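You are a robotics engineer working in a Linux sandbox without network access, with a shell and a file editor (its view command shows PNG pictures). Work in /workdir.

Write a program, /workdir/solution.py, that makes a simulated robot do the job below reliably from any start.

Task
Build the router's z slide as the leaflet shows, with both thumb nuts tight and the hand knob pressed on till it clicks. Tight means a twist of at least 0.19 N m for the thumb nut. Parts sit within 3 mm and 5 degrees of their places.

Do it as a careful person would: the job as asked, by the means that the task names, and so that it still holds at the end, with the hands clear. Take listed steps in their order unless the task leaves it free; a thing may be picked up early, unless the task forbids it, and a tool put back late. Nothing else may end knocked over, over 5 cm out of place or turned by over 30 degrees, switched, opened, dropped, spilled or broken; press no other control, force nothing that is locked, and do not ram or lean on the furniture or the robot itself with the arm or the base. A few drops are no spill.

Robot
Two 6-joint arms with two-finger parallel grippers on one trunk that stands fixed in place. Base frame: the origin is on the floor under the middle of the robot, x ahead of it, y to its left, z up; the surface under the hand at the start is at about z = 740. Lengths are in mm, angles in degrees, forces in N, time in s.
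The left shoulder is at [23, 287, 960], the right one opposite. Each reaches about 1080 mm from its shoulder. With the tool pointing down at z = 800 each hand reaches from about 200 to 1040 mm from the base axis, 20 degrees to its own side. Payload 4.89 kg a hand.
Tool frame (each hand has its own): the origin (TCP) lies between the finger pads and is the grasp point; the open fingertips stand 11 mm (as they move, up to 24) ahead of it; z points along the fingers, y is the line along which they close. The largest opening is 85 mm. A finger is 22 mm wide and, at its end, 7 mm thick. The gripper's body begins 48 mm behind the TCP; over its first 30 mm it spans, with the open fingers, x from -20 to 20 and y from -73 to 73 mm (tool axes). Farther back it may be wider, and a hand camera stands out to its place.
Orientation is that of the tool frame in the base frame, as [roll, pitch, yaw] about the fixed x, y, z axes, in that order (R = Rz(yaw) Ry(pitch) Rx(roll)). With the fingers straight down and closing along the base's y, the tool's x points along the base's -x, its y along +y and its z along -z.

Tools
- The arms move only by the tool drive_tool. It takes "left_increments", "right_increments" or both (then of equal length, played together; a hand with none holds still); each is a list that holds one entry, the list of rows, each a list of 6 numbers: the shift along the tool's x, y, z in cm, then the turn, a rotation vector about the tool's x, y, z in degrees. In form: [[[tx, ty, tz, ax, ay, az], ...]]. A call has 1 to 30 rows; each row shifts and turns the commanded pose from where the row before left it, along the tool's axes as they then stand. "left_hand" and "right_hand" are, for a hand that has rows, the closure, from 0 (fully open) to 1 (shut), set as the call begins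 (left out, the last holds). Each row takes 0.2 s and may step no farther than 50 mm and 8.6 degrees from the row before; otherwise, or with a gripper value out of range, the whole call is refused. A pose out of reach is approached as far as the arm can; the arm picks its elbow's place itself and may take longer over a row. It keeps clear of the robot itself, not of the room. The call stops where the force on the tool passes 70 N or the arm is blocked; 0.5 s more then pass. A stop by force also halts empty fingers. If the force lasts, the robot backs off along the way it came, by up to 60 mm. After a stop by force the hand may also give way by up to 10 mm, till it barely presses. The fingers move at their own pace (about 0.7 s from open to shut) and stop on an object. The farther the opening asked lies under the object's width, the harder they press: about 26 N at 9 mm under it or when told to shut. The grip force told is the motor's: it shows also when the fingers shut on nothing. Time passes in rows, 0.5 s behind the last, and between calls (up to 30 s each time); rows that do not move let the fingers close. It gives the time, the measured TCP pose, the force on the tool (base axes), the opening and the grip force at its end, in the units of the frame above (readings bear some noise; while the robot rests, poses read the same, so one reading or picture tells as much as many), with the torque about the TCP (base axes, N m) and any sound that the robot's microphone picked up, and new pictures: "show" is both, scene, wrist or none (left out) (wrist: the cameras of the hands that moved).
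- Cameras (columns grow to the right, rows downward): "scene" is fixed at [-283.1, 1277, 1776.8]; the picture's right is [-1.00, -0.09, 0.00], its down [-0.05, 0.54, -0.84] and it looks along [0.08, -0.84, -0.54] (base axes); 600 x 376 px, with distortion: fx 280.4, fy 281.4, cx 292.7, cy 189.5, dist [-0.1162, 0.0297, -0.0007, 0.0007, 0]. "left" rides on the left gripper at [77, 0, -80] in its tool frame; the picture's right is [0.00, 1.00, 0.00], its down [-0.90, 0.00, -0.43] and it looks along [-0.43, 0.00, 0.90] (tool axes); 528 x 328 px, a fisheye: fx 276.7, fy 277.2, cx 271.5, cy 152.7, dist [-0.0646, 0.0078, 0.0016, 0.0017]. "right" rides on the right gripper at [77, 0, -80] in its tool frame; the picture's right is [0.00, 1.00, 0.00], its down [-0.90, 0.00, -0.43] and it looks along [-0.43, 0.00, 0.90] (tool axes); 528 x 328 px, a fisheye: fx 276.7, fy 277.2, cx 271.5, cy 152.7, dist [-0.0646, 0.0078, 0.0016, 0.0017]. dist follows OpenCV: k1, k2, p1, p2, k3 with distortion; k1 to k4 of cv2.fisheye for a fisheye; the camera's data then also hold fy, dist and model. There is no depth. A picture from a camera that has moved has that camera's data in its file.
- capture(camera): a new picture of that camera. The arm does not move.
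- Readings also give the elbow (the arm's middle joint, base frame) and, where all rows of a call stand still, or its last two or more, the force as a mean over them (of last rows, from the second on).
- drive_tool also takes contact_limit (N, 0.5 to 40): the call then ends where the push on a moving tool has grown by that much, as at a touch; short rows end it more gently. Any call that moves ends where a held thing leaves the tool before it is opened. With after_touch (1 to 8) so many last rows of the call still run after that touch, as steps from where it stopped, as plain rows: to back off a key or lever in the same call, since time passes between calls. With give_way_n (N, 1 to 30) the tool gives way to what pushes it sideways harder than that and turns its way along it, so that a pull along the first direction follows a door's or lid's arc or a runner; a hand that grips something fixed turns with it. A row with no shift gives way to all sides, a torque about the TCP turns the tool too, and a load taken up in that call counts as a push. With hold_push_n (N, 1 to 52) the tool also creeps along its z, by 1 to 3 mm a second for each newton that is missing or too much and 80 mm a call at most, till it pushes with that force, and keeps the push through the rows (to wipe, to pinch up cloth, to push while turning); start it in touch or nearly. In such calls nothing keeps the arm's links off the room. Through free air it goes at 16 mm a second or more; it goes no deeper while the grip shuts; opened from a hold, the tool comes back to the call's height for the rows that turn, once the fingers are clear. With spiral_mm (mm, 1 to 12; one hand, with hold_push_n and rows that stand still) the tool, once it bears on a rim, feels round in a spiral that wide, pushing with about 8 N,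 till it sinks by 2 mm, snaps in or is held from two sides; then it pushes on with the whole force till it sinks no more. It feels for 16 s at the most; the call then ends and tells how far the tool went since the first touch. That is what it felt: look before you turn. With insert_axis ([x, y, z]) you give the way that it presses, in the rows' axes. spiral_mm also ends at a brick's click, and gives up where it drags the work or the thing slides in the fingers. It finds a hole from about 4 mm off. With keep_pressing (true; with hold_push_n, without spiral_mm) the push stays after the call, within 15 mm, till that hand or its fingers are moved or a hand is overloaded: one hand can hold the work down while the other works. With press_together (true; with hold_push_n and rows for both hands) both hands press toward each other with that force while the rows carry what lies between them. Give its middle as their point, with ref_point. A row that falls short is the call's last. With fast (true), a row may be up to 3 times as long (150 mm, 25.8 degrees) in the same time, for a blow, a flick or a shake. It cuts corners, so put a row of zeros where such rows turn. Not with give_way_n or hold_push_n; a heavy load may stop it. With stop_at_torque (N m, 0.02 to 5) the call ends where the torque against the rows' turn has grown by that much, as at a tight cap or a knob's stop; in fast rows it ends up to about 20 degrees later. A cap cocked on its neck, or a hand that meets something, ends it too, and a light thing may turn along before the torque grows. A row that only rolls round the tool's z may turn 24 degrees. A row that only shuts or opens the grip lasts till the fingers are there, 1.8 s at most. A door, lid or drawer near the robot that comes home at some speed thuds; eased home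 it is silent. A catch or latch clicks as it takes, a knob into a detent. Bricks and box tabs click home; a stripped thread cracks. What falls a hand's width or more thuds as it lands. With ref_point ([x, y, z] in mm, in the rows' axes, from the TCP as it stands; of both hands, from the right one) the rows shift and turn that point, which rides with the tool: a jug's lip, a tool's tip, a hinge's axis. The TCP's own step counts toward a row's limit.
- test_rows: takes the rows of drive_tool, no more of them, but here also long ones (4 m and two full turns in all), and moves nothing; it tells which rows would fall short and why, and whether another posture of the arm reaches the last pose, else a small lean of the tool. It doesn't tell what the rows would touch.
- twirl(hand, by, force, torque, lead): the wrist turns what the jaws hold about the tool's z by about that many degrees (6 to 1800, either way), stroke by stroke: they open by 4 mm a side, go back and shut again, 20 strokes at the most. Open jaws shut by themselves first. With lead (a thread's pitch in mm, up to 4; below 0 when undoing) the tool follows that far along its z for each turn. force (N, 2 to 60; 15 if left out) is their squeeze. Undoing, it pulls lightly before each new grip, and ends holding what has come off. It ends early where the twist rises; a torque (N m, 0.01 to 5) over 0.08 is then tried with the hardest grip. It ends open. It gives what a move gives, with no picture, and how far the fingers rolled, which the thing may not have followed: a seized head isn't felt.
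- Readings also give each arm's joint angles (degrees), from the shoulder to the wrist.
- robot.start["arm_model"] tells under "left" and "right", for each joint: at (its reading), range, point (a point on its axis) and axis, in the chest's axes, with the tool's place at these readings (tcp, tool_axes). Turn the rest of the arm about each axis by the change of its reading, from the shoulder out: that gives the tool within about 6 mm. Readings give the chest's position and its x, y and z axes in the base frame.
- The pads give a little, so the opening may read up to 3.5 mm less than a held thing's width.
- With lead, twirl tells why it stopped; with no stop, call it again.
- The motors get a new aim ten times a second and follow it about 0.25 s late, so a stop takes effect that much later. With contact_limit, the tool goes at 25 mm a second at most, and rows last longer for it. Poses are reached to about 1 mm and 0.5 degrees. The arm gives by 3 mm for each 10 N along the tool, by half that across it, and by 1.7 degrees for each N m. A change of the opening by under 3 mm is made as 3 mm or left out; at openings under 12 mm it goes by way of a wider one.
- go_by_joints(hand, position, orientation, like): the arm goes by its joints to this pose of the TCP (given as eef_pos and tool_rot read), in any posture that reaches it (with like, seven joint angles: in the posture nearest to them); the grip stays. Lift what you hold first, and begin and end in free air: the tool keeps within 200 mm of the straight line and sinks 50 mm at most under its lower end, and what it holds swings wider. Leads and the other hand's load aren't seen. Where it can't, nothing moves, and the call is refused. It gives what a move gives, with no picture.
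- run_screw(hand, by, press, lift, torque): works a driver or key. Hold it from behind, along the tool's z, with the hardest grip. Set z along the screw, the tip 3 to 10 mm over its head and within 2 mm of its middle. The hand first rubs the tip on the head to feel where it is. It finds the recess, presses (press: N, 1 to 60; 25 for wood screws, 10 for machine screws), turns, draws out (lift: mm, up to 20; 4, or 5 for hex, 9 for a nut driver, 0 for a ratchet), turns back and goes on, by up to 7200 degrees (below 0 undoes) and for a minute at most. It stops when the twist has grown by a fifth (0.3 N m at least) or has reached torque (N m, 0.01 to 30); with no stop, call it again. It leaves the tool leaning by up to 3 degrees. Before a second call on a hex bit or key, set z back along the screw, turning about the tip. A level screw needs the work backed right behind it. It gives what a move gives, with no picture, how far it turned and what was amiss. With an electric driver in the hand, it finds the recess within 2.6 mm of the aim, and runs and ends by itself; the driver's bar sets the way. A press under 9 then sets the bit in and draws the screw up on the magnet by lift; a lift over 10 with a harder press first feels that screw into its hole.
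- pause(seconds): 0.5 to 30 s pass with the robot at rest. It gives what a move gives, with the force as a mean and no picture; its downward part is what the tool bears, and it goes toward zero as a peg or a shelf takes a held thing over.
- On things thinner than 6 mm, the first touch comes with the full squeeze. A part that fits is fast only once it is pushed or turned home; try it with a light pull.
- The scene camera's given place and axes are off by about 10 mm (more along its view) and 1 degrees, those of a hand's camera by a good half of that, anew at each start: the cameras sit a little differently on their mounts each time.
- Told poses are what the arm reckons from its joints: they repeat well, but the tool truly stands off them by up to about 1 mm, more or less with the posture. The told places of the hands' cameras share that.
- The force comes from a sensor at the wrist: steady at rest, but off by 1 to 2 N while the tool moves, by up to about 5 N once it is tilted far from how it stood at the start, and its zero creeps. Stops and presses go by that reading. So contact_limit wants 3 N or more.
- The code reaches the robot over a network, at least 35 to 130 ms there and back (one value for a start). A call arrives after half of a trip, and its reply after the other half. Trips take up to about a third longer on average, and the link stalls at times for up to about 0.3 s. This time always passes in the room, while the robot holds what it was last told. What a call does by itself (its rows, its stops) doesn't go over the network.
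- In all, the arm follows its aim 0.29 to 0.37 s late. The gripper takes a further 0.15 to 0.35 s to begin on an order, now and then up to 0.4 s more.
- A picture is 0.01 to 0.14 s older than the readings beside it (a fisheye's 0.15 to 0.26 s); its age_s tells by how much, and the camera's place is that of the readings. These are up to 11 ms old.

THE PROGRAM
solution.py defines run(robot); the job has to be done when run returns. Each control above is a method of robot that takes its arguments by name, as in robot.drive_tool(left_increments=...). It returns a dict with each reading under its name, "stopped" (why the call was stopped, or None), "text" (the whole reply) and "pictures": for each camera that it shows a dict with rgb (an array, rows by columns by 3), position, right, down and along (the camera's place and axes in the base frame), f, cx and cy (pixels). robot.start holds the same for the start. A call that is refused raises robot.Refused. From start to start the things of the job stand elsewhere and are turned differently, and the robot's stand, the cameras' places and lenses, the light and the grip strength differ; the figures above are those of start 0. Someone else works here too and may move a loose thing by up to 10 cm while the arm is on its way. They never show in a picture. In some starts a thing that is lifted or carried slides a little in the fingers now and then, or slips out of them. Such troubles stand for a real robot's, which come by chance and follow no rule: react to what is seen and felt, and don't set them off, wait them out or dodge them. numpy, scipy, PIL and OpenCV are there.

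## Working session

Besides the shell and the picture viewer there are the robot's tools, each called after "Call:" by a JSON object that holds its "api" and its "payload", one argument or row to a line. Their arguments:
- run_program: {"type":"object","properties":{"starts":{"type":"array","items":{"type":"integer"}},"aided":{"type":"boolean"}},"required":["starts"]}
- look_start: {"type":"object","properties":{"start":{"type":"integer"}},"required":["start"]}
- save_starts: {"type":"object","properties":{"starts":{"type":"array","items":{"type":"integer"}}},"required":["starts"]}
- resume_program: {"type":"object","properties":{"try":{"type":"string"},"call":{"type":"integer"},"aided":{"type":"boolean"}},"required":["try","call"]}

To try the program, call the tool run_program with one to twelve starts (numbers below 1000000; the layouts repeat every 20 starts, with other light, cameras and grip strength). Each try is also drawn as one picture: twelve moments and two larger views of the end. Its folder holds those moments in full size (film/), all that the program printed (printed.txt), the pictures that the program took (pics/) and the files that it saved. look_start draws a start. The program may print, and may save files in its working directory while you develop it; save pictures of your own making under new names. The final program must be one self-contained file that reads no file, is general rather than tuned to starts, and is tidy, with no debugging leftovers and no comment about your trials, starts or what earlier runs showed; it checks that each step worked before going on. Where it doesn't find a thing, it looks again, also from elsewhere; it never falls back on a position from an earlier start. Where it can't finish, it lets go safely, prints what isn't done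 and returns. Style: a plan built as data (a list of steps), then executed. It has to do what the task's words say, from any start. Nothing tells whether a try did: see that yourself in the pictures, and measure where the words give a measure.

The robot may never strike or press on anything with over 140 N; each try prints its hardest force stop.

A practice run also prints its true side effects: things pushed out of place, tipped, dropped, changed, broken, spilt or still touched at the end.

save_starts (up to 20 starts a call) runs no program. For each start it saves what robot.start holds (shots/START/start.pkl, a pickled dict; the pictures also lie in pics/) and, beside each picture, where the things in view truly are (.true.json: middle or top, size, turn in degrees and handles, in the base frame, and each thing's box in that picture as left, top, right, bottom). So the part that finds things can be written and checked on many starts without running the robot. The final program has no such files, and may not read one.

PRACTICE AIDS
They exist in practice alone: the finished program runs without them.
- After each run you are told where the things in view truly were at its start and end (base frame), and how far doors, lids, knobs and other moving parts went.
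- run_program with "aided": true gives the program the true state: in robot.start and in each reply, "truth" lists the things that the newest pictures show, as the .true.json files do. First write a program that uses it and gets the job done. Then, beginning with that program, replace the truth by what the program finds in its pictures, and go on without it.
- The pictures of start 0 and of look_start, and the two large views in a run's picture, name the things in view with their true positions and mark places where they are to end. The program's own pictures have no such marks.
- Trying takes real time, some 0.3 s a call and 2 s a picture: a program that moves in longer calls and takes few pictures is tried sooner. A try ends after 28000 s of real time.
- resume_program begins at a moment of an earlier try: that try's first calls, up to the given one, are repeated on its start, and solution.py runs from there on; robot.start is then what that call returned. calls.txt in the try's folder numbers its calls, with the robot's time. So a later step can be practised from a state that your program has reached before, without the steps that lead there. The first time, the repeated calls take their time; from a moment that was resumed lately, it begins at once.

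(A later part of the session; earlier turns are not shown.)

```bash
cd /workdir; cat src/c_1view.py
```

```text
# ---------------------------------------------------------------- pictures

BLUE_TABLE, WOOD, BRASS, RED, GREEN, BLUE, DARK, LIGHT = (1 << bit for bit in range(8))
STEEL = DARK | LIGHT
COLOURS = {"bearing": RED, "rod": STEEL, "buffer": DARK, "carriage": GREEN, "bush": BRASS | WOOD, "screw": STEEL,
           "bridge": STEEL, "nut": RED, "spacer": BLUE, "knob": STEEL,
           "base": WOOD, "rack": WOOD, "board": WOOD, "leaflet": LIGHT}


# Where only a piece of a thing has the colour that gives it away.
TELLTALES = {"bearing": (RED, [disc(20, -3.5, 3.5)]), "screw": (BRASS, SHAPES["screw"][2:]), "nut": (RED, SHAPES["nut"][1:])}

# Circles that show on the top (high) and the underside (low) of a thing.
MARKS = {
    "bearing": [disc(diameter, -3.5, 3.5) for diameter in (8.6, 12, 18)],
    "buffer": [disc(11, -5, 5)],
    "carriage": [disc(diameter, -14, 14, x) for diameter, x in ((16.5, -34), (11, 0), (16.5, 34))],
    "bush": [disc(10.8, -17.5, 17.5)],
    "bridge": [disc(23, None, 7), disc(12, -7, None)]
    + [disc(diameter, -7, 7, side * x) for diameter, x in ((10.8, 34), (7.3, 62)) for side in (-1, 1)],
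    "nut": [disc(6.5, -7.5, 7.5)],
    "spacer": [disc(9, -5, 5)],
    "knob": [disc(25, None, 10), disc(8, -10, None)],
    "base": [disc(23.5, None, 34), disc(11.2, None, 34, y=-34), disc(11.2, None, 34, y=34)],
}


def tints(rgb):
    """Brightness, redness and blueness, on a scale on which shadows and gleams change only the first."""
    logs = np.log(cv2.GaussianBlur(rgb, (0, 0), 0.8) + 6)
    return logs[..., 1], logs[..., 0] - logs[..., 1], logs[..., 2] - logs[..., 1]


def colour_classes(rgb):
    """Sorts the pixels by how their colour differs from that of the blue table."""
    light, red, blue = tints(rgb)
    bluish = (blue - red > 0.12) & (np.abs(blue + red + 0.05) < 0.12) & (light > np.log(45))
    if bluish.sum() < 500:
        return np.zeros(light.shape, np.uint8)
    bluish &= blue - red > np.percentile((blue - red)[bluish], 85) - 0.08
    light, red, blue = (channel - np.median(channel[bluish]) for channel in (light, red, blue))
    tests = [(red + blue > 0.18) & (red > 0.3), (blue - red > 0.3) & (blue > 0.08), (red + blue < -0.16) & (red < 0.04),
             blue < -0.63, blue < -0.27, (red - blue > 0.12) & (light < -0.5) | (light < -1.1), red - blue > 0.15]
    return np.select(tests, [RED, BLUE, GREEN, BRASS, WOOD, DARK, LIGHT], BLUE_TABLE).astype(np.uint8)


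class View:
    """A picture from a hand's fisheye camera."""

    def __init__(self, picture, arm):
        self.arm, self.tool, self.opening = arm, (arm.pos, arm.rot), arm.opening
        self.rgb = np.asarray(picture["rgb"], np.float32)
        self.focus = np.array([picture["f"], picture["fy"]])
        self.centre = np.array([picture["cx"], picture["cy"]])
        self.bend = np.r_[np.asarray(picture["dist"])[3::-1], 1]
        axes = np.array([picture["right"], picture["down"], picture["along"]], float).T
        self.told = np.array(picture["position"], float), Rotation.from_matrix(axes).as_matrix()
        self.classes = colour_classes(self.rgb)
        light, red, blue = tints(self.rgb)
        self.matt = np.dstack([20 * light, 200 * (blue - red), 50 * (blue + red)])
        self.set_mount(arm.mount)
        self.find_blind_spots()

    def set_mount(self, mount):
        """Corrects the told place of the camera by a shift and a turn in its own axes."""
        pos, rot = self.told
        self.mount = mount
        self.eye = pos + rot @ mount[:3]
        self.axes = rot @ Rotation.from_rotvec(mount[3:], degrees=True).as_matrix()

    def project(self, points):
        local = (points - self.eye) @ self.axes
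        off = np.hypot(local[..., 0], local[..., 1]) + 1e-9
        angle = np.minimum(np.arctan2(off, local[..., 2]), 1.6)
        return local[..., :2] * (angle * np.polyval(self.bend, angle ** 2) / off)[..., None] * self.focus + self.centre

    def paint(self, image, points, value, grow):
        corners = cv2.convexHull(np.round(self.project(points) * 16).astype(np.int32))
        cv2.fillConvexPoly(image, corners, value, shift=4)
        cv2.polylines(image, [corners], True, value, 2 * grow, shift=4)

    def find_blind_spots(self):
        """Marks where the picture shows the fingers or the lens's rim."""
        rows, columns = np.indices(self.rgb.shape[:2])
        blind = (np.hypot(columns - self.centre[0], rows - self.centre[1]) > 265).astype(np.uint8)
        cloud, tip = hand_cloud(self.opening), tip_ahead(self.opening)
        for side, (front, back) in product((-1, 1), ((tip + 1, tip - 35), (tip - 33, -49))):
            piece = cloud[(cloud[:, 1] * side > self.opening / 2 - 1) & (cloud[:, 2] < front) & (cloud[:, 2] > back)]
            self.paint(blind, self.tool[0] + piece @ self.tool[1].T, 1, 1)
        blind[[0, -1]] = blind[:, [0, -1]] = 1
        self.blind = blind > 0

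    def index(self, points):
        pixels = np.clip(np.round(self.project(points)), 0, np.array(self.rgb.shape[1::-1]) - 1).astype(int)
        return pixels[..., 1], pixels[..., 0]

    def known_layer(self, things):
        """For each pixel: how high the known thing is that covers it, and whether that explains its colour."""
        tops = np.zeros(self.classes.shape, np.float32)
        allowed = np.zeros_like(self.classes)
        for thing in things:
            for number, hull in enumerate(thing.hulls):
                cover = np.zeros_like(allowed)
                self.paint(cover, hull, 1, 1)
                np.maximum(tops, cover * hull[:, 2].max(), out=tops)
                wooden = number == 0 and thing.kind in FIXTURES
                allowed |= cover * np.uint8(WOOD | LIGHT if wooden else STEEL | COLOURS[thing.kind])
        return tops, (self.classes & allowed) > 0

    def find_edges(self, points, tangents, reach, gleams):
        """Finds the expected edges. Those of a gleaming thing are told by their tint, where that is clear."""
        found, normals, strength = self.search(self.rgb, points, tangents, reach)
        if gleams:
            by_tint, _, clearness = self.search(self.matt, points, tangents, reach)
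            clear = clearness > 0.9
            found[clear], strength[clear] = by_tint[clear], np.maximum(strength, clearness)[clear]
        return found, normals, strength

    def search(self, image, points, tangents, reach):
        """Looks across each expected edge for the change of colour. Returns pixels, normals and strengths."""
        pixels = self.project(points)
        along = self.project(points + 0.1 * tangents) - pixels
        along /= np.linalg.norm(along, axis=1, keepdims=True) + 1e-9
        normals = along[:, ::-1] * [-1, 1]
        offsets = np.arange(-reach - 1, reach + 1.01, 0.25)
        profile = 0
        for beside in (-1, 0, 1):
            grid = ((pixels + beside * along)[:, None] + offsets[:, None] * normals[:, None]).astype(np.float32)
            profile = profile + cv2.remap(image, grid[..., 0], grid[..., 1], cv2.INTER_CUBIC) / 3
        slope = 4 * np.linalg.norm(ndimage.gaussian_filter1d(profile, 2, axis=1, order=1, mode="nearest"), axis=2)
        before, peak, after = slope[:, 3:-5], slope[:, 4:-4], slope[:, 5:-3]
        worth = np.where((peak >= before) & (peak >= after), peak, 0) * np.exp(-(offsets[4:-4] / reach) ** 2)
        best = np.arange(len(points)), worth.argmax(1)
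        bump = np.clip(0.5 * (before - after)[best] / ((before - 2 * peak + after)[best] - 1e-6), -1, 1)
        found = pixels + (offsets[4:-4][best[1]] + 0.25 * bump)[:, None] * normals
        return found, normals, np.clip((peak[best] - 2) / 8, 0, 1) * (worth[best] > 0)


# ---------------------------------------------------------------- fitting shapes to edges

def edge_lines(solid, eye):
    """Points and tangents along those edges of a solid that are turned to the eye."""
    eye = eye - [solid.x, solid.y, 0]
    if solid.radius:
        count = int(10 + 2 * solid.radius)
        angles = np.arange(count) * 2 * np.pi / count
        normals = np.c_[np.cos(angles), np.sin(angles)]
        ring = solid.radius * normals
    else:
        ring, normals = [], []
        for normal in np.array([[1, 0], [-1, 0], [0, 1], [0, -1]]):
            half = np.array([solid.half_x, solid.half_y])
            length = half @ np.abs(normal[::-1]) - 4
            for share in np.linspace(-1, 1, int(length / 3) + 2):
                ring.append(normal * half + share * length * normal[::-1])
                normals.append(normal)
        ring, normals = np.array(ring), np.array(normals)
    facing = ((eye[:2] - ring) * normals).sum(1) / np.linalg.norm(eye)
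    lines = []
    for z, side in ((solid.high, 1), (solid.low, -1)):
        if z is not None:
            seen = (facing > 0.12) | (side * (eye[2] - z) > 0)
            lines.append(np.c_[ring, np.full(len(ring), z), -normals[:, 1], normals[:, 0], 0 * facing][seen])
    distance = np.hypot(*eye[:2])
    if solid.radius and None not in solid and distance > max(1.5 * solid.radius, 0.15 * abs(eye[2])):
        heights = np.linspace(solid.low, solid.high, int((solid.high - solid.low) / 4) + 3)[1:-1]
        for side in (-1, 1):
            x, y = solid.radius * about_z(heading(eye) + side * np.degrees(np.arccos(solid.radius / distance)))[:2, 0]
            lines.append([[x, y, z, 0, 0, 1] for z in heights])
    return np.vstack(lines + [np.zeros((0, 6))]) + [solid.x, solid.y, 0, 0, 0, 0]


def hidden(points, eye, things):
    """Which of the points lie behind one of the things."""
    ways = (eye - points) / np.linalg.norm(eye - points, axis=1, keepdims=True)
    samples = points[:, None] + np.r_[1.5:8:1.5, 9:150:4][:, None] * ways[:, None]
    low, high = samples.min((0, 1)), samples.max((0, 1))
    covered = np.zeros(len(points), bool)
    for thing in things:
        local = (samples - thing.pos) @ thing.rot
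        for solid, hull in zip(SHAPES[thing.kind], thing.hulls):
            if (hull.max(0) > low).all() and (hull.min(0) < high).all():
                covered |= (depth_in(solid, local) > 0.25).any(1)
    return covered


def visible_edges(thing, view, others):
    """The edges of the thing that the view shows: points and tangents in the thing's frame."""
    eye = (view.eye - thing.pos) @ thing.rot
    lines = [edge_lines(solid, eye) for solid in SHAPES[thing.kind]]
    for mark in MARKS.get(thing.kind, []):
        face = mark._replace(low=None) if eye[2] > 0 else mark._replace(high=None)
        if abs(eye[2]) > thing.half_height + 0.2 * np.linalg.norm(eye) * (thing.kind != "base"):
            lines.append(edge_lines(face, eye))
    lines = np.vstack(lines)
    points = thing.at(lines[:, :3])
    lines = lines[~view.blind[view.index(points)] & ~hidden(points, view.eye, [thing, *others])]
    return lines[:, :3], lines[:, 3:]


def fit_edges(thing, views, leeway, others=(), reaches=(4, 3, 2, 1.5), axes=np.eye(3), calibrate=False):
    """Moves the thing till its edges lie on those in the views. Returns it and how well it fits (0 to 1).

    leeway tells by how much it may be off: three shifts and three turns in the given axes.
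    With calibrate, the mount of the views' camera is fitted along with it.
    """
    spread = np.r_[leeway, [8, 8, 12, 1, 1, 1] if calibrate else []] + 1e-3
    first = np.r_[np.zeros(6), views[0].arm.mount if calibrate else []]

    def posed(values):
        if calibrate:
            for view in views:
                view.set_mount(values[6:])
        turn = Rotation.from_rotvec(axes @ values[3:6], degrees=True).as_matrix()
        return Thing(thing.kind, thing.pos + axes @ values[:3], turn @ thing.rot)

    def misses(values):
        moved = posed(values)
        return np.concatenate([((view.project(moved.at(points)) - found) * normals).sum(1)
                               for view, points, found, normals, _ in seen])

    values, gleams = first, thing.kind in SHAFTS and not thing.is_standing_shaft
    for reach in reaches:
        moved, seen = posed(values), []
        for view in views:
            points, tangents = visible_edges(moved, view, others)
            if len(points):
                seen.append((view, points, *view.find_edges(moved.at(points), tangents @ moved.rot.T, reach, gleams)))
        if not seen:
            return thing, 0.0
        strength = np.concatenate([entry[4] for entry in seen])
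        miss = misses(values)
        slopes = np.array([misses(values + 0.01 * unit) - miss for unit in np.eye(len(values))]).T / 0.01
        change = np.zeros(len(values))
        for _ in range(6):
            weights = strength / (1 + ((miss + slopes @ change) * 3 / reach) ** 2) ** 2
            change = -np.linalg.solve(slopes.T * weights @ slopes + np.diag(spread ** -2.0),
                                      slopes.T * weights @ miss + values / spread ** 2)
        values = values + change
    quality = (strength * np.exp(-misses(values) ** 2 / 0.8)).sum() / (len(strength) + 5)
    return posed(values), float(quality)


def colour_match(thing, views, others=()):
    """The share of the thing that has its colour in the views. A standing rod mirrors the wood under it."""
    colours, solids = TELLTALES.get(thing.kind, (COLOURS[thing.kind], SHAPES[thing.kind]))
    if thing.kind == "rod" and thing.is_standing_shaft:
        colours |= WOOD
    points = np.vstack([outline(solid._replace(half_x=solid.half_x - 4, half_y=solid.half_y - 4,
                                               radius=0.75 * solid.radius)) for solid in solids]) * [1, 1, 0.95]
    hits = []
    for view in views:
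        facing = points[:, 2] * ((view.eye - thing.pos) @ thing.rot[:, 2]) > 0
        spots = thing.at(points[facing] if thing.kind == "bearing" else points)
        index = view.index(spots[~hidden(spots, view.eye, others)])
        hits += list((view.classes[index] & colours > 0)[~view.blind[index]])
    return sum(hits) / (len(hits) + 2)


# ---------------------------------------------------------------- finding things by colour

FIXTURES = ("board", "base", "rack")
SYMMETRIC = ("bearing", "rod", "buffer", "spacer", "carriage")
TILT_WHEN_LYING = {"bush": 83, "screw": 94.5}
RACK_HOLES = (-55, 0, 55)

# merit: how well the thing's edges and colours agree with the pictures, from 0 to 1.
Sighting = namedtuple("Sighting", "merit thing")


class Map:
    """What a set of views shows over a rectangle of the table, at any height."""

    def __init__(self, views, known, middle, half, cell):
        self.views, self.cell = views, cell
        steps = [np.arange(-extent, extent + 0.1, cell) + centre for centre, extent in zip(middle, half)]
        self.grid = np.stack(np.meshgrid(*steps, indexing="ij"), -1)
        cells = np.clip(np.round(self.grid - Relief.CORNER).astype(int), 0, Relief.SIZE - 1)
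        relief = Relief([thing for thing in known if thing.kind in FIXTURES or thing.fitted], 0)
        self.ground = cv2.morphologyEx(relief.map, cv2.MORPH_OPEN, np.ones((25, 25)))[cells[..., 0], cells[..., 1]]
        self.samples = {}
        self.layers = [view.known_layer(known) for view in views]

    def explain(self, thing):
        """Takes one more thing as known."""
        for view, (tops, explained) in zip(self.views, self.layers):
            more_tops, more_explained = view.known_layer([thing])
            np.maximum(tops, more_tops, out=tops)
            explained |= more_explained

    def share(self, colours, height):
        """How many of the views show one of the colours at each cell, this high over the ground."""
        height = 2 * self.cell * round(height / 2 / self.cell)
        if height not in self.samples:
            points = np.dstack([self.grid, self.ground + height])
            self.samples[height] = [(np.ravel_multi_index(view.index(points), view.blind.shape).astype(np.int32),
                                     np.float32(250 / np.linalg.norm(points - view.eye, axis=2)) ** 3)
                                    for view in self.views]
        votes = total = 0
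        for view, (tops, explained), (index, weight) in zip(self.views, self.layers, self.samples[height]):
            match = view.classes & colours > 0
            weight = weight * (~view.blind.take(index) & (tops.take(index) < self.ground + height + 10))
            votes = votes + weight * (match & ~explained).take(index)
            total = total + weight * np.where(match & explained, np.float32(0.3), np.float32(1)).take(index)
        return votes / (total + 0.01)

    def table_top(self):
        """The corners of the blue table top, as far as the map goes."""
        blue = cv2.erode((self.share(BLUE_TABLE, 0) > 0.7).astype(np.uint8), np.ones((7, 7)))
        return cv2.convexHull(self.grid[blue > 0].astype(np.float32))[:, 0]

    def distances(self, hulls, size):
        """How far each cell of a square lies from the hulls, which are told from its middle."""
        image = np.ones((2 * size + 1, 2 * size + 1), np.uint8)
        for hull in hulls:
            corners = cv2.convexHull(np.round((hull[:, 1::-1] / self.cell + size) * 16).astype(np.int32))
            cv2.fillConvexPoly(image, corners, 0, shift=4)
        return cv2.distanceTransform(image, cv2.DIST_L2, 3) * self.cell

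    def template(self, thing):
        """The heights at which a thing is widest, and a kernel of where its colour is and is not."""
        hulls = thing.hulls
        levels = max(hulls, key=lambda hull: np.ptp(hull[:, 0]) * np.ptp(hull[:, 1]))[:, 2]
        heights = (levels.min(), levels.max()) if thing.tilt % 180 < 1 else (levels.mean(),)
        if thing.kind in FIXTURES:
            heights = heights[1:]
        if thing.kind == "leaflet":
            heights, hulls = (6,), [thing.at(outline(block(16, 420, 0, 0, x=12)))]
        size = int((max(np.abs(hull[:, :2]).max() for hull in hulls) + 12) / self.cell)
        offsets = (np.moveaxis(np.indices((2 * size + 1,) * 2), 0, -1) - size) * self.cell
        away = self.distances(hulls, size)
        inside, around = away == 0, (away > 1.5) & (away < 8)
        if thing.kind == "bearing" and thing.tilt < 45:
            radius = np.linalg.norm(offsets, axis=2)
            heights, inside, around = heights[1:], np.abs(radius - 7.5) < 1.6, (radius < 3.5) | (np.abs(radius - 13) < 2)
        if thing.kind == "base":
            from_block = self.distances(hulls[1:2], size)
            inside, around = inside & (from_block > 8), around | (from_block == 0)
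        if thing.kind == "leaflet":
            around = (away > 4) & (away < 20) & (offsets @ thing.rot[:2, 0] < 20)
        return heights, (inside / inside.sum() - around / around.sum()).astype(np.float32)

    def scores(self, stances, within):
        """How well a thing in each stance would explain the colours, at each cell within a polygon."""
        allowed = np.zeros(self.ground.shape, np.uint8)
        cv2.fillConvexPoly(allowed, np.round((within - self.grid[0, 0])[:, ::-1] / self.cell).astype(np.int32), 1)
        shares, scores = {}, []
        for stance in stances:
            heights, kernel = self.template(stance)
            key = tuple(np.round(heights))
            if key not in shares:
                shares[key] = np.min([self.share(COLOURS[stance.kind], height) for height in key], 0)
            scores.append(allowed * cv2.filter2D(shares[key], -1, kernel, borderType=cv2.BORDER_REPLICATE))
        return np.array(scores)

    def placed(self, stance, scores):
        """The best of the scores, and the stance moved to its cell."""
        cell = np.unravel_index(scores.argmax(), scores.shape)
        return float(scores[cell]), Thing(stance.kind, stance.pos + np.r_[self.grid[cell], self.ground[cell]], stance.rot)

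    def best(self, stances, within):
        scores = self.scores(stances, within)
        return max(map(self.placed, stances, scores), key=lambda found: found[0])

    def candidates(self, stances, within, count, least=0.3):
        """The likeliest places of a thing; for each, its likeliest stances there."""
        scores = self.scores(stances, within)
        for _ in range(count):
            score, thing = self.placed(stances[0], scores.max(0))
            if score < least:
                return
            distance = np.linalg.norm(self.grid - thing.pos[:2], axis=2)
            near, best = distance < 20, {}
            for stance, layer in zip(stances, scores):
                found = self.placed(stance, layer * near)
                turn = heading(stance.rot[:, 2]) % 360 // 180 if 45 < stance.tilt < 135 else 0
                key = round(stance.tilt), round(stance.pos[2]), turn
                best[key] = max(best.get(key, found), found, key=lambda entry: entry[0])
            yield [thing for other, thing in best.values() if other > 0.4 * score]
            scores[:, distance < max(np.ptp(thing.points[:, :2], axis=0).max() / 2, 16)] = 0


def square(middle, half):
    return np.asarray(middle)[:2] + np.array([[-1, -1], [1, -1], [1, 1], [-1, 1]]) * half


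def resting(kind, yaw=0.0, tilt=0.0, roll=0.0, lift=0.0):
    """A thing at the origin that lies on a level ground, its axis tilted towards the yaw."""
    thing = Thing(kind, np.zeros(3), Rotation.from_euler("xyz", [roll, tilt, yaw], degrees=True).as_matrix())
    thing.pos[2] = lift - thing.points[:, 2].min()
    return thing


def stances(kind):
    """The ways in which a loose part can lie."""
    if kind in ("carriage", "bridge"):
        turns = [(0, 0), (0, 90), (90, 0)] + [(180, 0), (0, -90), (-90, 0)] * (kind not in SYMMETRIC)
        return [resting(kind, yaw, tilt, roll) for tilt, roll in turns for yaw in range(0, 180, 12 if tilt % 180 else 6)]
    lying = [resting(kind, yaw, TILT_WHEN_LYING.get(kind, 90))
             for yaw in range(0, 180 if kind in SYMMETRIC else 360, 5 if kind in SHAFTS else 30)]
    if kind == "screw":
        return lying
    if kind == "bearing":
        return [resting(kind, lift=lift) for lift in (0, 4, 8)] + lying
    return [resting(kind)] + [resting(kind, 0, 180)] * (kind not in SYMMETRIC) + lying
```

```bash
cd /workdir; cat src/c_2find.py
```

```text
def in_rack(kind, rack, y):
    return Thing(kind, rack.at([0, y, SHAFTS[kind]]), np.eye(3))


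def near(thing, others):
    return [other for other in others if np.linalg.norm((other.pos - thing.pos)[:2]) < 260]


def best_views(thing, views, others, count):
    """Those of the views that show the thing best."""
    points = thing.points[::7]

    def worth(view):
        seen = ~view.blind[view.index(points)] & ~hidden(points, view.eye, others)
        return seen.mean() / np.linalg.norm(view.eye - thing.pos) ** 2

    return sorted(views, key=worth)[-count:]


def spin_of(thing):
    """The leeway of a thing's turn about the vertical, where that shows at all."""
    return 0 if thing.is_round and not 8 < thing.tilt < 172 else 15


def plausibility(thing, others):
    """1, or less as the thing would lie deep in the table or in another. An upright one may stand in a hole."""
    depth = TABLE - thing.points[:, 2].min()
    for other in others:
        if thing.tilt > 20 or other.kind in FIXTURES and thing.kind not in SHAFTS:
            solids = SHAPES[other.kind][:1 if thing.tilt <= 20 or other.kind == "board" else None]
            local = (thing.points - other.pos) @ other.rot
            depth = max(depth, *(depth_in(solid, local).max() for solid in solids if other.kind != "leaflet"), 0)
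    return 1 - 0.1 * np.clip(depth - 1.5, 0, 4)


def propped(thing):
    """The thing with one side lifted, as where it has come to lie on something."""
    along = heading(thing.rot[:, 2 if thing.is_round else 0])
    sideways = [] if thing.kind in SHAFTS else product((90, 270), (20,))
    for yaw, angle in [*product((0, 180), (7, 14, 22)), *sideways] if thing.is_long else product(range(0, 360, 60), (20,)):
        turn = Rotation.from_rotvec(angle * about_z(along + yaw)[:, 1], degrees=True).as_matrix()
        leaning = Thing(thing.kind, thing.pos.copy(), turn @ thing.rot)
        leaning.pos[2] += thing.points[:, 2].min() - leaning.points[:, 2].min()
        yield leaning


def settle(guess, views, others, thorough=False):
    """Fits a part to the views, first as it would rest on a level ground, then as it may lean."""
    others = near(guess, others)
    views = best_views(guess, views, others, 4 + thorough)
    thing, quality = fit_edges(guess, views, [4, 4, 0.1, 0, 0, spin_of(guess)], others, (6, 4, 3, 2, 1.5))
    quality *= plausibility(thing, others)
    starts = [thing] if guess.kind in ("bearing", *SHAFTS) or quality < 0.5 else []
    if thorough and starts and not guess.is_standing_shaft:
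        starts += propped(thing)
    to_beat = quality + 0.06
    for start in starts:
        leeway = [3, 3, 0.1 if guess.is_standing_shaft else 3, 8, 8, spin_of(guess)]
        leaning, better = fit_edges(start, views, leeway, others, (4, 3, 2, 2, 1.5, 1.5))
        better *= plausibility(leaning, others)
        if better > to_beat:
            thing, quality, to_beat = leaning, better, better
    return Sighting(quality * colour_match(thing, views, others), thing)


def best_of(sightings):
    return max(sightings, key=lambda sighting: sighting.merit, default=Sighting(0.0, None))


def in_jaws(held, own, beside, others):
    """How a part sits in the jaws, from the hand's own view and those from beside it."""
    (tcp, tool), views = own.tool, [own, *beside]
    part = held.carried_by(tcp, tool)
    others = near(part, others)
    ray = (part.pos - own.eye) / np.linalg.norm(part.pos - own.eye)
    across = np.cross(tool[:, 1], ray)
    unmoved, _ = fit_edges(part, [own], [1, 0.3, 0, 0, 0.5, 0], others, (3, 2, 1.5), np.c_[across, np.cross(ray, across), ray])
    sightings, pad = [], np.array([0, 0, 12.0])
    depths = [z for z in (-4, 0, 4, 9, 15, 22) if z < GRIPS[held.kind].depth]
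    for x, z, turn in product((-5, 0, 5), depths, (-8, 0, 8) if held.is_long else (0,)):
        slid = held.seen_from(pad, np.eye(3)).carried_by(pad + [x, 0, z], Rotation.from_euler("y", turn, degrees=True).as_matrix())
        seen, quality = fit_edges(slid.carried_by(tcp, tool), views, [3, 0.4, 3, 0, 5, 0], others, (6, 4, 3, 2, 1.5), tool)
        likelihood = 1 - 0.01 * np.linalg.norm(seen.pos - part.pos)
        sightings.append(Sighting(likelihood * quality * colour_match(seen, views, others), seen))
    merit, seen = best_of(sightings)
    moved = np.linalg.norm(seen.at([0, 0, -seen.half_height]) - unmoved.at([0, 0, -seen.half_height]))
    return (seen if merit > 0.25 and moved > 2.5 and beside else unmoved).seen_from(tcp, tool)


def look_pose(target, distance, yaw, slant):
    """The pose of a hand whose camera looks at the target, slanted from the vertical."""
    axes = tool_axes(yaw, slant - 25.5)
    return np.r_[target - axes @ (CAMERA_AT + distance * np.array([-0.43, 0, 0.903])), yaw, slant - 25.5]


# ---------------------------------------------------------------- looking

# Where the left hand looks (the right one mirrors it): x, y and z from the base; distance, yaw, slant.
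TOUR = [(-140, 240, 0, 310, 0, 5), (90, 270, 0, 330, 0, 22), (90, 40, 0, 310, -45, 22), (-110, 0, 0, 300, 0, 10)]
CALIBRATION = [(0, 0, 50, 215, yaw, 22) for yaw in (60, 0, -60)]
# How a look gives way where it must: farther off, flatter, turned.
DODGES = sorted(product((0, 25, 50, 90, 140), (0, 5, 10, 16, 23, 31, 40, -8, -16), (0, 15, -15, 30, -30, 50, -50, 75, -75, 110, -110)),
                key=lambda dodge: dodge[0] / 4 + abs(dodge[1]) + abs(dodge[2]) / 2)
SEARCH_ORDER = ("screw", "carriage", "bridge", "rod", "knob", "bush", "nut", "bearing", "spacer", "buffer")


class Eyes:
    """Takes pictures with the hands' cameras, and keeps the bench's list of things true to them."""

    def __init__(self, bench):
        self.bench = bench
        self.table = None
        self.doubtful = []
        self.surveys = 0

    def look_at(self, arm, target, distance, yaw, slant, thing=None):
        """A list with a view of the target, from as near to the wished place as the arm gets and the thing shows."""
        room, cloud = self.bench.room_for(arm), hand_cloud(85)
        poses = (look_pose(target, distance + farther, yaw + turn, slant + flatter) for farther, flatter, turn in DODGES)
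        poses = (pose for pose in poses if arm.reaches(pose) and room.floor(pose, cloud, 14) + 14 < pose[2])
        if thing:
            poses = self.in_sight(thing, poses)
        for pose in islice(poses, 6):
            if self.bench.way(arm, pose, 85) is not None:
                try:
                    self.bench.travel(arm, pose, 85)
                    return [arm.look()]
                except Mishap as mishap:
                    print(f"On the way to look: {mishap}")
        return []

    def in_sight(self, thing, poses):
        """The same poses, but those last from which the thing is partly hidden."""
        top = thing.points[thing.points[:, 2] > thing.pos[2]][::3]
        others, worse = near(thing, self.bench.things(but=thing)), []
        for pose in poses:
            share = hidden(top, pose[:3] + tool_axes(*pose[3:]) @ CAMERA_AT, others).mean()
            if share < 0.2:
                yield pose
            else:
                worse.append((round(share, 1), len(worse), pose))
        yield from (pose for *_, pose in sorted(worse))

    def look_round(self, arm, stops, shift=(0, 0, 0), turn=0):
        base = self.bench.fixtures["base"]
        return [view for x, y, z, distance, yaw, slant in stops
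                for view in self.look_at(arm, base.at([x, y * arm.sign, z]) + shift, distance, yaw * arm.sign + turn, slant)]

    def arm_for(self, place):
        """The arm that is best placed to look there."""
        return min(self.bench.arms, key=lambda arm: abs(place[1] - 420 * arm.sign) - 100 * (not arm.is_home))

    # -- the first look

    def get_bearings(self, pictures):
        """Finds the fixtures, learns how the cameras sit on the hands, and finds the parts."""
        bench = self.bench
        views = [View(pictures[arm.side], arm) for arm in bench.arms]
        for x, y in ((540, 150), (680, 220), (440, 300)):
            for arm in bench.arms:
                bench.travel(arm, np.array([x, y * arm.sign, 1090, 0, 0.0]), 85)
                views.append(arm.look())
            if self.find_fixtures(views):
                break
        else:
            raise Mishap("the base, the rack, the pegboard and the leaflet were not all found")
        bench.parts = [in_rack("screw", bench.fixtures["rack"], y) for y in RACK_HOLES]
        views = [view for arm in bench.arms for view in self.calibrate(arm)]
        bench.fixtures["base"] = Thing("base", np.mean([arm.base.pos for arm in bench.arms], 0), bench.arms[0].base.rot)
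        self.find_fixtures(views, {"base": bench.fixtures["base"]})
        self.sort_out(views)

    def find_fixtures(self, views, known=None):
        """Returns whether all of them were found."""
        fixtures = dict(known or {})
        for kind in (*FIXTURES, "leaflet"):
            if kind not in fixtures:
                within = square(fixtures["base"].pos, 290) if "base" in fixtures else square([750, 0], 450)
                plan = Map(views, list(fixtures.values()), within.mean(0), np.ptp(within, axis=0) / 2 + 150, 4)
                yaws = range(-39, 40, 3) if kind == "leaflet" else range(-88, 90, 4)
                score, fixtures[kind] = plan.best([resting(kind, yaw) for yaw in yaws], within)
                if score < 0.28:
                    return False
                if known and kind != "leaflet":
                    fixtures[kind], _ = fit_edges(fixtures[kind], views, [5, 5, 0, 0, 0, 4], (), (6, 4, 3, 2))
        self.bench.fixtures = fixtures
        return True

    def calibrate(self, arm):
        """Fits the camera's mount and the base's place, as this arm reckons it, to views from all sides."""
        views = self.look_round(arm, TOUR)
        for turn in (0, 20, -20):
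            views += self.look_round(arm, CALIBRATION, turn=turn)
            base = self.bench.fixtures["base"]
            plan = Map(views[-4:], [], base.pos[:2], (120, 170), 2)
            _, base = plan.best([resting("base", heading(base.rot[:, 0]) + yaw) for yaw in range(-10, 11, 2)], square(base.pos, 40))
            arm.base, quality = fit_edges(base, views[2:], [15, 15, 0, 0, 0, 4], (), (12, 12, 8, 8, 5, 5, 3, 2, 1.5), calibrate=True)
            if quality > 0.55:
                arm.mount = views[-1].mount
                for view in views:
                    view.set_mount(arm.mount)
                    view.find_blind_spots()
                return views
        raise Mishap(f"the {arm.side} camera does not show the base as it should be")

    # -- loose parts

    def survey(self):
        """Looks over the whole table again, each time from other places."""
        self.surveys += 1
        shift, turn = about_z(140 * self.surveys) @ [40, 0, 0], (0, 25, -25)[self.surveys % 3]
        arms = sorted(self.bench.arms, key=lambda arm: arm.is_home)
        views = [view for arm in arms for view in self.look_round(arm, TOUR, shift, turn)]
        if not views:
            raise Mishap("no hand can get to look over the table")
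        self.sort_out(views)

    def sort_out(self, views):
        """Renews the list of loose parts from the views: first where parts were or belong, then anywhere."""
        bench = self.bench
        former = [part for part in bench.loose_parts if not part.is_standing_shaft]
        former += [in_rack(kind, bench.fixtures["rack"], y) for kind, y in product(SHAFTS, RACK_HOLES)]
        bench.parts, self.doubtful = [part for part in bench.parts if part.fitted], []
        plan = Map(views, bench.things(), bench.fixtures["base"].at([20, 0, 0])[:2], (320, 450), 2)
        if self.table is None:
            self.table = plan.table_top()
        for kind in filter(self.missing, SEARCH_ORDER):
            self.take_stock(plan, [[part] for part in former if part.kind == kind])
        for kind in filter(self.missing, SEARCH_ORDER):
            self.take_stock(plan, plan.candidates(stances(kind), self.table, self.missing(kind) + 2))

    def missing(self, kind):
        return sum(step.part == kind for step in PLAN) - sum(part.kind == kind for part in self.bench.parts)

    def take_stock(self, plan, places):
        """Lists the parts that the map's views show at the places, each of which is a list of guesses."""
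        sightings = [best_of(settle(guess, plan.views, self.bench.things()) for guess in guesses) for guesses in places]
        for merit, part in sorted(sightings, key=lambda sighting: -sighting.merit):
            if merit > 0.12 and self.is_new(part):
                if merit > 0.3 and self.missing(part.kind):
                    self.bench.parts.append(part)
                    plan.explain(part)
                else:
                    self.doubtful.append(part)

    def is_new(self, part):
        return all(np.linalg.norm(part.pos - other.pos) > 12 for other in self.bench.parts)

    def each(self, kind, order):
        """Yields the loose parts of a kind, each after a close look at it."""
        leads = sorted(self.bench.loose_parts, key=order) + self.doubtful
        return filter(None, (self.check_on(lead) for lead in leads if lead.kind == kind))

    def check_on(self, lead):
        """Replaces a supposed part by what a close look shows. Returns that, or None."""
        merit, part = self.examine(lead)
        for things in (self.doubtful, self.bench.parts):
            if lead in things:
                things.remove(lead)
        if merit < (0.3 if lead.kind in SHAFTS else 0.36) or not self.is_new(part):
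            return None
        if part.kind in SYMMETRIC and part.rot[2, 2] < 0.5 * part.rot[0, 2]:
            part.rot = part.rot * [1, -1, -1]
        self.bench.parts.append(part)
        return part

    def examine(self, lead):
        """Looks at a supposed part from three sides, and from more if it lies or is not clear."""
        arm, others = self.arm_for(lead.pos), self.bench.things(but=lead)
        distance, half = np.ptp(lead.points, axis=0).max() / 2 + np.array([150, 45])
        views, sighting = [], Sighting(0.0, None)
        for sides in (((50, 28), (0, 8), (-50, 28)), ((0, 45), (0, -12))):
            views += [view for yaw, slant in sides for view in self.look_at(arm, lead.pos, distance, yaw, slant, lead)]
            guesses = [lead]
            if views and not lead.is_standing_shaft:
                plan = Map(views, others, lead.pos[:2], (half, half), 1)
                guesses += sum(plan.candidates(stances(lead.kind), square(lead.pos, 30 if lead.is_long else 18), 1, least=0.15), [])
            sighting = best_of(settle(guess, views, others, thorough=True) for guess in guesses if views)
            if sighting.merit < 0.1 or lead.is_standing_shaft or sighting.merit > 0.45 and sighting.thing.tilt < 40:
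                break
        return sighting

    def confirm(self, arm, part):
        """Looks at the part from just over it, and corrects its place for this arm."""
        views, others = [arm.look()], near(part, self.bench.things(but=part))
        seen, quality = fit_edges(part, views, [2, 2, 0, 0, 0, spin_of(part) / 10], others, (7, 5, 3, 2, 1.5))
        if quality * colour_match(seen, views, others) < 0.25 or np.linalg.norm(seen.pos - part.pos) > 5:
            raise Mishap(f"the {part.kind} is no longer where it was")
        part.pos, part.rot = seen.pos, seen.rot

    # -- parts in the hand and in their places

    def check_held(self, arm):
        """Looks with both cameras how the part sits in the jaws."""
        other = self.bench.other(arm)
        lines = (arm.pose[3] + turn for turn in ((70, -70) if arm.held.is_long else (0,)))
        yaw = np.clip(min(((line + 55 * other.sign + 90) % 180 - 90 for line in lines), key=abs), -55, 55) - 55 * other.sign
        beside = self.look_at(other, arm.held.carried_by(arm.pos, arm.rot).pos, 250, yaw, 64)
        own = arm.look()
        self.bench.park(other)
        for view in beside:
            view.eye = view.eye + arm.base.pos - other.base.pos
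        arm.held = in_jaws(arm.held, own, beside, arm.fingers + self.bench.things())

    def over_seat(self, step):
        """The step's part, if it is seen in its place or on the way down to it. A rod's height shows only roughly."""
        arm = self.arm_for(seated(step, self.bench.fixtures["base"]).pos)
        seat, views = seated(step, arm.base), []
        others, lowest = near(seat, self.bench.things()), -NUT_RUN * (step.then == "tighten")
        for yaw, slant in ((20, 45), (-20, 45), (0, 30)):
            self.bench.parts.append(seat)
            views += self.look_at(arm, seat.pos, 200, yaw, slant)
            self.bench.parts.remove(seat)
            merit, part = Sighting(0, None)
            for above in np.arange(lowest, step.mouth + seat.half_height - step.seat + 2, 3):
                guess = seated(step, arm.base, above)
                if views and colour_match(guess, views, others) > 0.4:
                    seen, quality = fit_edges(guess, views, [1, 1, 1.5, 0, 0, spin_of(guess) / 10], others, (4, 3, 2, 1.5))
                    merit, part = best_of([Sighting(merit, part), Sighting(quality * colour_match(seen, views, others), seen)])
            if merit > 0.4 and part.pos[2] > seat.pos[2] + lowest - 2:
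                return seat if step.part == "rod" and part.pos[2] < seat.pos[2] + 10 else part
        return None
```

```bash
cd /workdir; sed -n 20,215p src/d_job.py
```

```text
    return abs(part.rot[:, 2] @ about_z(yaw)[:, 1]) > 0.7


def yaws_for(part):
    """The yaws at which the pads lie flat on the part."""
    if not spin_of(part):
        return YAWS
    if part.is_round:
        lines = heading(part.rot[:, 2]) + np.array([0, 90] if 65 < part.tilt < 115 and not part.is_long else [0])
    else:
        lines = [heading(part.rot[:, 1 if abs(part.rot[2, 1]) < 0.7 else 2]) + 90]
    return [line % 180 - back for line in lines for back in (0, 180)]


def grasp_pose(part, yaw, pitch, aside=0):
    """The pose in which a hand with this yaw and pitch takes the part."""
    grip, axes, ahead = GRIPS[part.kind], tool_axes(yaw, pitch), about_z(yaw)[:, 0]
    if part.tilt < 40:
        tips = part.at([0, 0, part.half_height - grip.depth]) + aside * ahead
        tips[2] += 11 * abs(np.sin(np.radians(pitch - lean_of(part, yaw))))
    else:
        middle, beyond = part.pos + aside * (ahead if part.is_round else part.rot[:, 0]), 3
        if part.is_round and part.tilt < 140 and not across_faces(part, yaw):
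            middle, beyond = part.at([0, 0, part.half_height - grip.station - aside]), 6
        lowest = part.points[:, 2].min() + 1.2 + 11 * abs(np.sin(np.radians(pitch)))
        tips = middle + axes[:, 2] * min(beyond, (middle[2] - lowest) / -axes[2, 2])
    return np.r_[tips - tip_ahead(grip.width) * axes[:, 2], yaw, pitch]


def held_in(part, pose):
    """The part in the tool frame, once the jaws have shut on it at the pose."""
    held = part.seen_from(pose[:3], tool_axes(*pose[3:]))
    held.pos[1] = 0
    if not across_faces(held):
        square_up = np.cross(held.rot[:, 2], [0, 1, 0]) * -held.rot[1, 2]
        held.rot = Rotation.from_rotvec(square_up).as_matrix() @ held.rot
    return held


def pinch(held):
    """The width of a held part between the pads, and the length over which they bear on it."""
    width = GRIPS[held.kind].width
    if held.points[:, 2].min() < -44:
        return width, 0
    if across_faces(held) or not held.is_round:
        return 2 * held.half_height if across_faces(held) else width, 10
    for solid in sorted(SHAPES[held.kind], key=lambda solid: -solid.radius):
        x, _, z = held.at(np.arange(solid.low + 0.1, solid.high, 0.2)[:, None] * [0, 0, 1]).T
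        length = 0.2 * ((np.abs(x) < 10) & (z < tip_ahead(width))).sum()
        if length:
            return 2 * solid.radius, length
    return width, 0


def grasps(part, room):
    """All ways to take the part."""
    pitches = (0, 8, -8, 16, -16, 24, -24) if part.tilt < 8 else range(-60, 37, 4)
    asides = {aside: 0.8 * abs(aside) for aside in (0, 4, -4, 7, -7)}
    if part.is_long and part.tilt > 40:
        asides = {aside: 0.15 * abs(aside) for aside in (0, *OTHER_STATIONS[part.kind])}
    for yaw, pitch, aside in product(yaws_for(part), pitches, asides):
        pose = grasp_pose(part, yaw, pitch, aside)
        width, bite = pinch(held_in(part, pose))
        if bite >= 3:
            clear, gap = max((room.clearance(pose, hand_cloud(gap)), gap) for gap in (width + 12, width + 6))
            if clear:
                yield Grasp(pose, aside, width, gap, 12 / clear + 40 / bite + asides[aside] + abs(yaw) / 120 + (gap < width + 12))


def shoves(part, room):
    """All ways to push the part with the shut fingertips, as (cost, first pose, last pose)."""
    core, hand = 0.6 * (part.points - part.pos) @ TOOL_DOWN, hand_cloud(0)
    middle, lowest = np.r_[part.pos, 0, 0], part.points[:, 2].min()
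    for course in heading(part.rot[:, 2 if part.is_round else 0]) + np.arange(0, 360, 22.5):
        ahead, across = np.c_[about_z(course)[:, :2].T, np.zeros((2, 2))]
        behind = middle + ahead * ((part.points - part.pos) @ ahead[:3]).min()
        for length in range(10, 160, 10):
            if room.floor(middle + length * ahead, core, 1) > middle[2] + 2:
                break
            if length < 30 or room.floor(middle + length * ahead, core, 14) > middle[2] + 2:
                continue
            for turn, pitch, aside in product((90, -90, 0, 180), (0, 20, -20), (0, 5, -5, 9, -9)):
                yaw = (course + turn + 180) % 360 - 180
                start = np.r_[(behind - 16 * ahead + aside * across)[:2], lowest + 2, yaw, pitch]
                start[:3] -= tip_ahead(0) * tool_axes(yaw, pitch)[:, 2]
                height = max(room.floor(start + way * ahead, hand) for way in range(0, length + 11, 5))
                if height < start[2] + part.pos[2] - lowest + 11 * abs(np.sin(np.radians(pitch))):
                    start[2] = max(start[2], height)
                    yield length / 10 + abs(aside) + abs(pitch) / 5 + abs(yaw) / 60, start, start + (length + 8) * ahead
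            break


def gap_between(thing, other):
    return np.linalg.norm(thing.points[::3, None] - other.points[::3], axis=2).min()


def pose_to_put(held, middle, yaw, pitch):
    return np.r_[middle - tool_axes(yaw, pitch) @ held.pos, yaw, pitch]


def approach_of(step):
    """How far over its seat the part's lower end is level with what it meets first."""
    return step.mouth + max(solid.high for solid in SHAPES[step.part]) - step.seat


def hover_of(step):
    """How far over its seat the part is held while it is looked at."""
    return approach_of(step) + (25 if step.part in SHAFTS else 14)


def hover_over(pick, kind):
    return raised(pick, min(GRIPS[kind].depth, 12) + 30)


class Chooser:
    """Finds the best arm, grasp and way of putting for a part."""

    def __init__(self, arms, part, step, others, failed=()):
        self.arms, self.part, self.step, self.others, self.failed = arms, part, step, others, failed
        self.room = Room(self.others)
        self.cloud = hand_cloud(GRIPS[part.kind].width + 7)
        self.grasps = list(grasps(part, self.room))
        self.spot = self.free_spot()

    def best(self):
        """Straight to its place if that can be done, else turned upright on the table, else only shifted."""
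        part, ways = self.part, []
        if self.step and (part.tilt < 40 or part.kind in SHAFTS):
            ways.append((self.put_in_place, self.upright))
        if part.kind not in SHAFTS:
            ways.append((self.put_on_table, self.upright))
        if part.tilt > 40:
            ways.append((self.put_on_table, lambda yaw: [0]))
        for put, turns in ways:
            moves = sorted(self.moves(put, turns), key=lambda move: move.cost)
            for move in moves[:5] + moves[5::len(moves) // 12 + 1]:
                if self.has_ways(move):
                    return move
        return None

    def moves(self, put, turns):
        part, places = self.part, {}
        for arm, grasp in product(self.arms, self.grasps):
            pick = grasp.pose
            if not (arm.reaches(pick) and arm.reaches(hover_over(pick, part.kind))):
                continue
            cost = grasp.cost + abs(part.pos[1] - 250 * arm.sign) / 400
            cost += 4 * sum(np.abs(pick - pose).max() < 20 for pose in self.failed)
            for pitch in pick[4] + np.array(turns(pick[3])):
                key = arm.side, pick[4], grasp.aside, round(pitch), spin_of(part) and round(pick[3])
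                if key not in places and -62 < pitch < 38:
                    places[key] = list(put(arm, held_in(part, pick), pitch))
                for place, more in places.get(key, []):
                    yield Move(arm, grasp, place, put == self.put_in_place,
                               cost + more + abs(pitch) / 6 + abs(place[3] - pick[3]) / 150)

    def has_ways(self, move):
        """Whether the hand can get to the part, on with it, and away again."""
        arm, pick, held = move.arm, move.grasp.pose, held_in(self.part, move.grasp.pose)
        placed = held.carried_by(move.place[:3], tool_axes(*move.place[3:]))
        if Room([*self.others, placed]).route(arm, raised(move.place, 30), arm.home, self.cloud) is None:
            return False
        if Room([*self.others, self.part]).route(arm, arm.pose, hover_over(pick, held.kind), hand_cloud(85)) is None:
            return False
        over = raised(move.place, hover_of(self.step) if move.final else 20)
        return self.room.route(arm, pick, over, np.vstack([self.cloud, held.points])) is not None

    def upright(self, yaw):
        """The changes of pitch that stand the part up, or else turn it so that the next move can."""
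        if across_faces(self.part, yaw):
            return [] if self.part.is_round else [90, -90]
        lean = lean_of(self.part, yaw)
        return [-lean] if abs(lean) < 135 else [90, -90]

    def put_in_place(self, arm, held, pitch):
        step = self.step
        if step.then == "tighten" and (abs(pitch) > 3 or abs(held.pos[0]) > 2):
            return
        for yaw in YAWS if held.is_round else heading(arm.base.rot[:, 0]) + np.array([-90, 90]):
            pose = pose_to_put(held, seated(step, arm.base).pos, yaw, pitch)
            short = max(self.room.floor(pose, self.cloud) - pose[2], 0)
            if short <= step.slack + 0.5 and arm.reaches(raised(pose, max(hover_of(step) + 10, TABLE + 195 - pose[2]))):
                yield pose, short / 8 + 12 / max(self.room.clearance(raised(pose, short), self.cloud), 1)

    def put_on_table(self, arm, held, pitch):
        """A part that is put down lying is best taken again with its top towards the robot."""
        for yaw in YAWS[1::2] if held.is_round else (-90, 0, 90):
            turned = held.carried_by(0, tool_axes(yaw, pitch))
            pose = pose_to_put(held, np.r_[self.spot, TABLE + turned.pos[2] - turned.points[:, 2].min()], yaw, pitch)
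            short = max(self.room.floor(pose, np.vstack([self.cloud, held.points])) - pose[2], 0)
            if short < 9 and arm.reaches(pose) and arm.reaches(raised(pose, 50)):
                yield pose, (short / 2 + 12 / max(self.room.clearance(raised(pose, short), self.cloud), 1)
                             + abs(yaw) / 120 + 30 * (turned.rot[0, 2] + np.sin(np.radians(turned.tilt))))

    def free_spot(self):
        """The most open place on the table before the base that both arms reach."""
```

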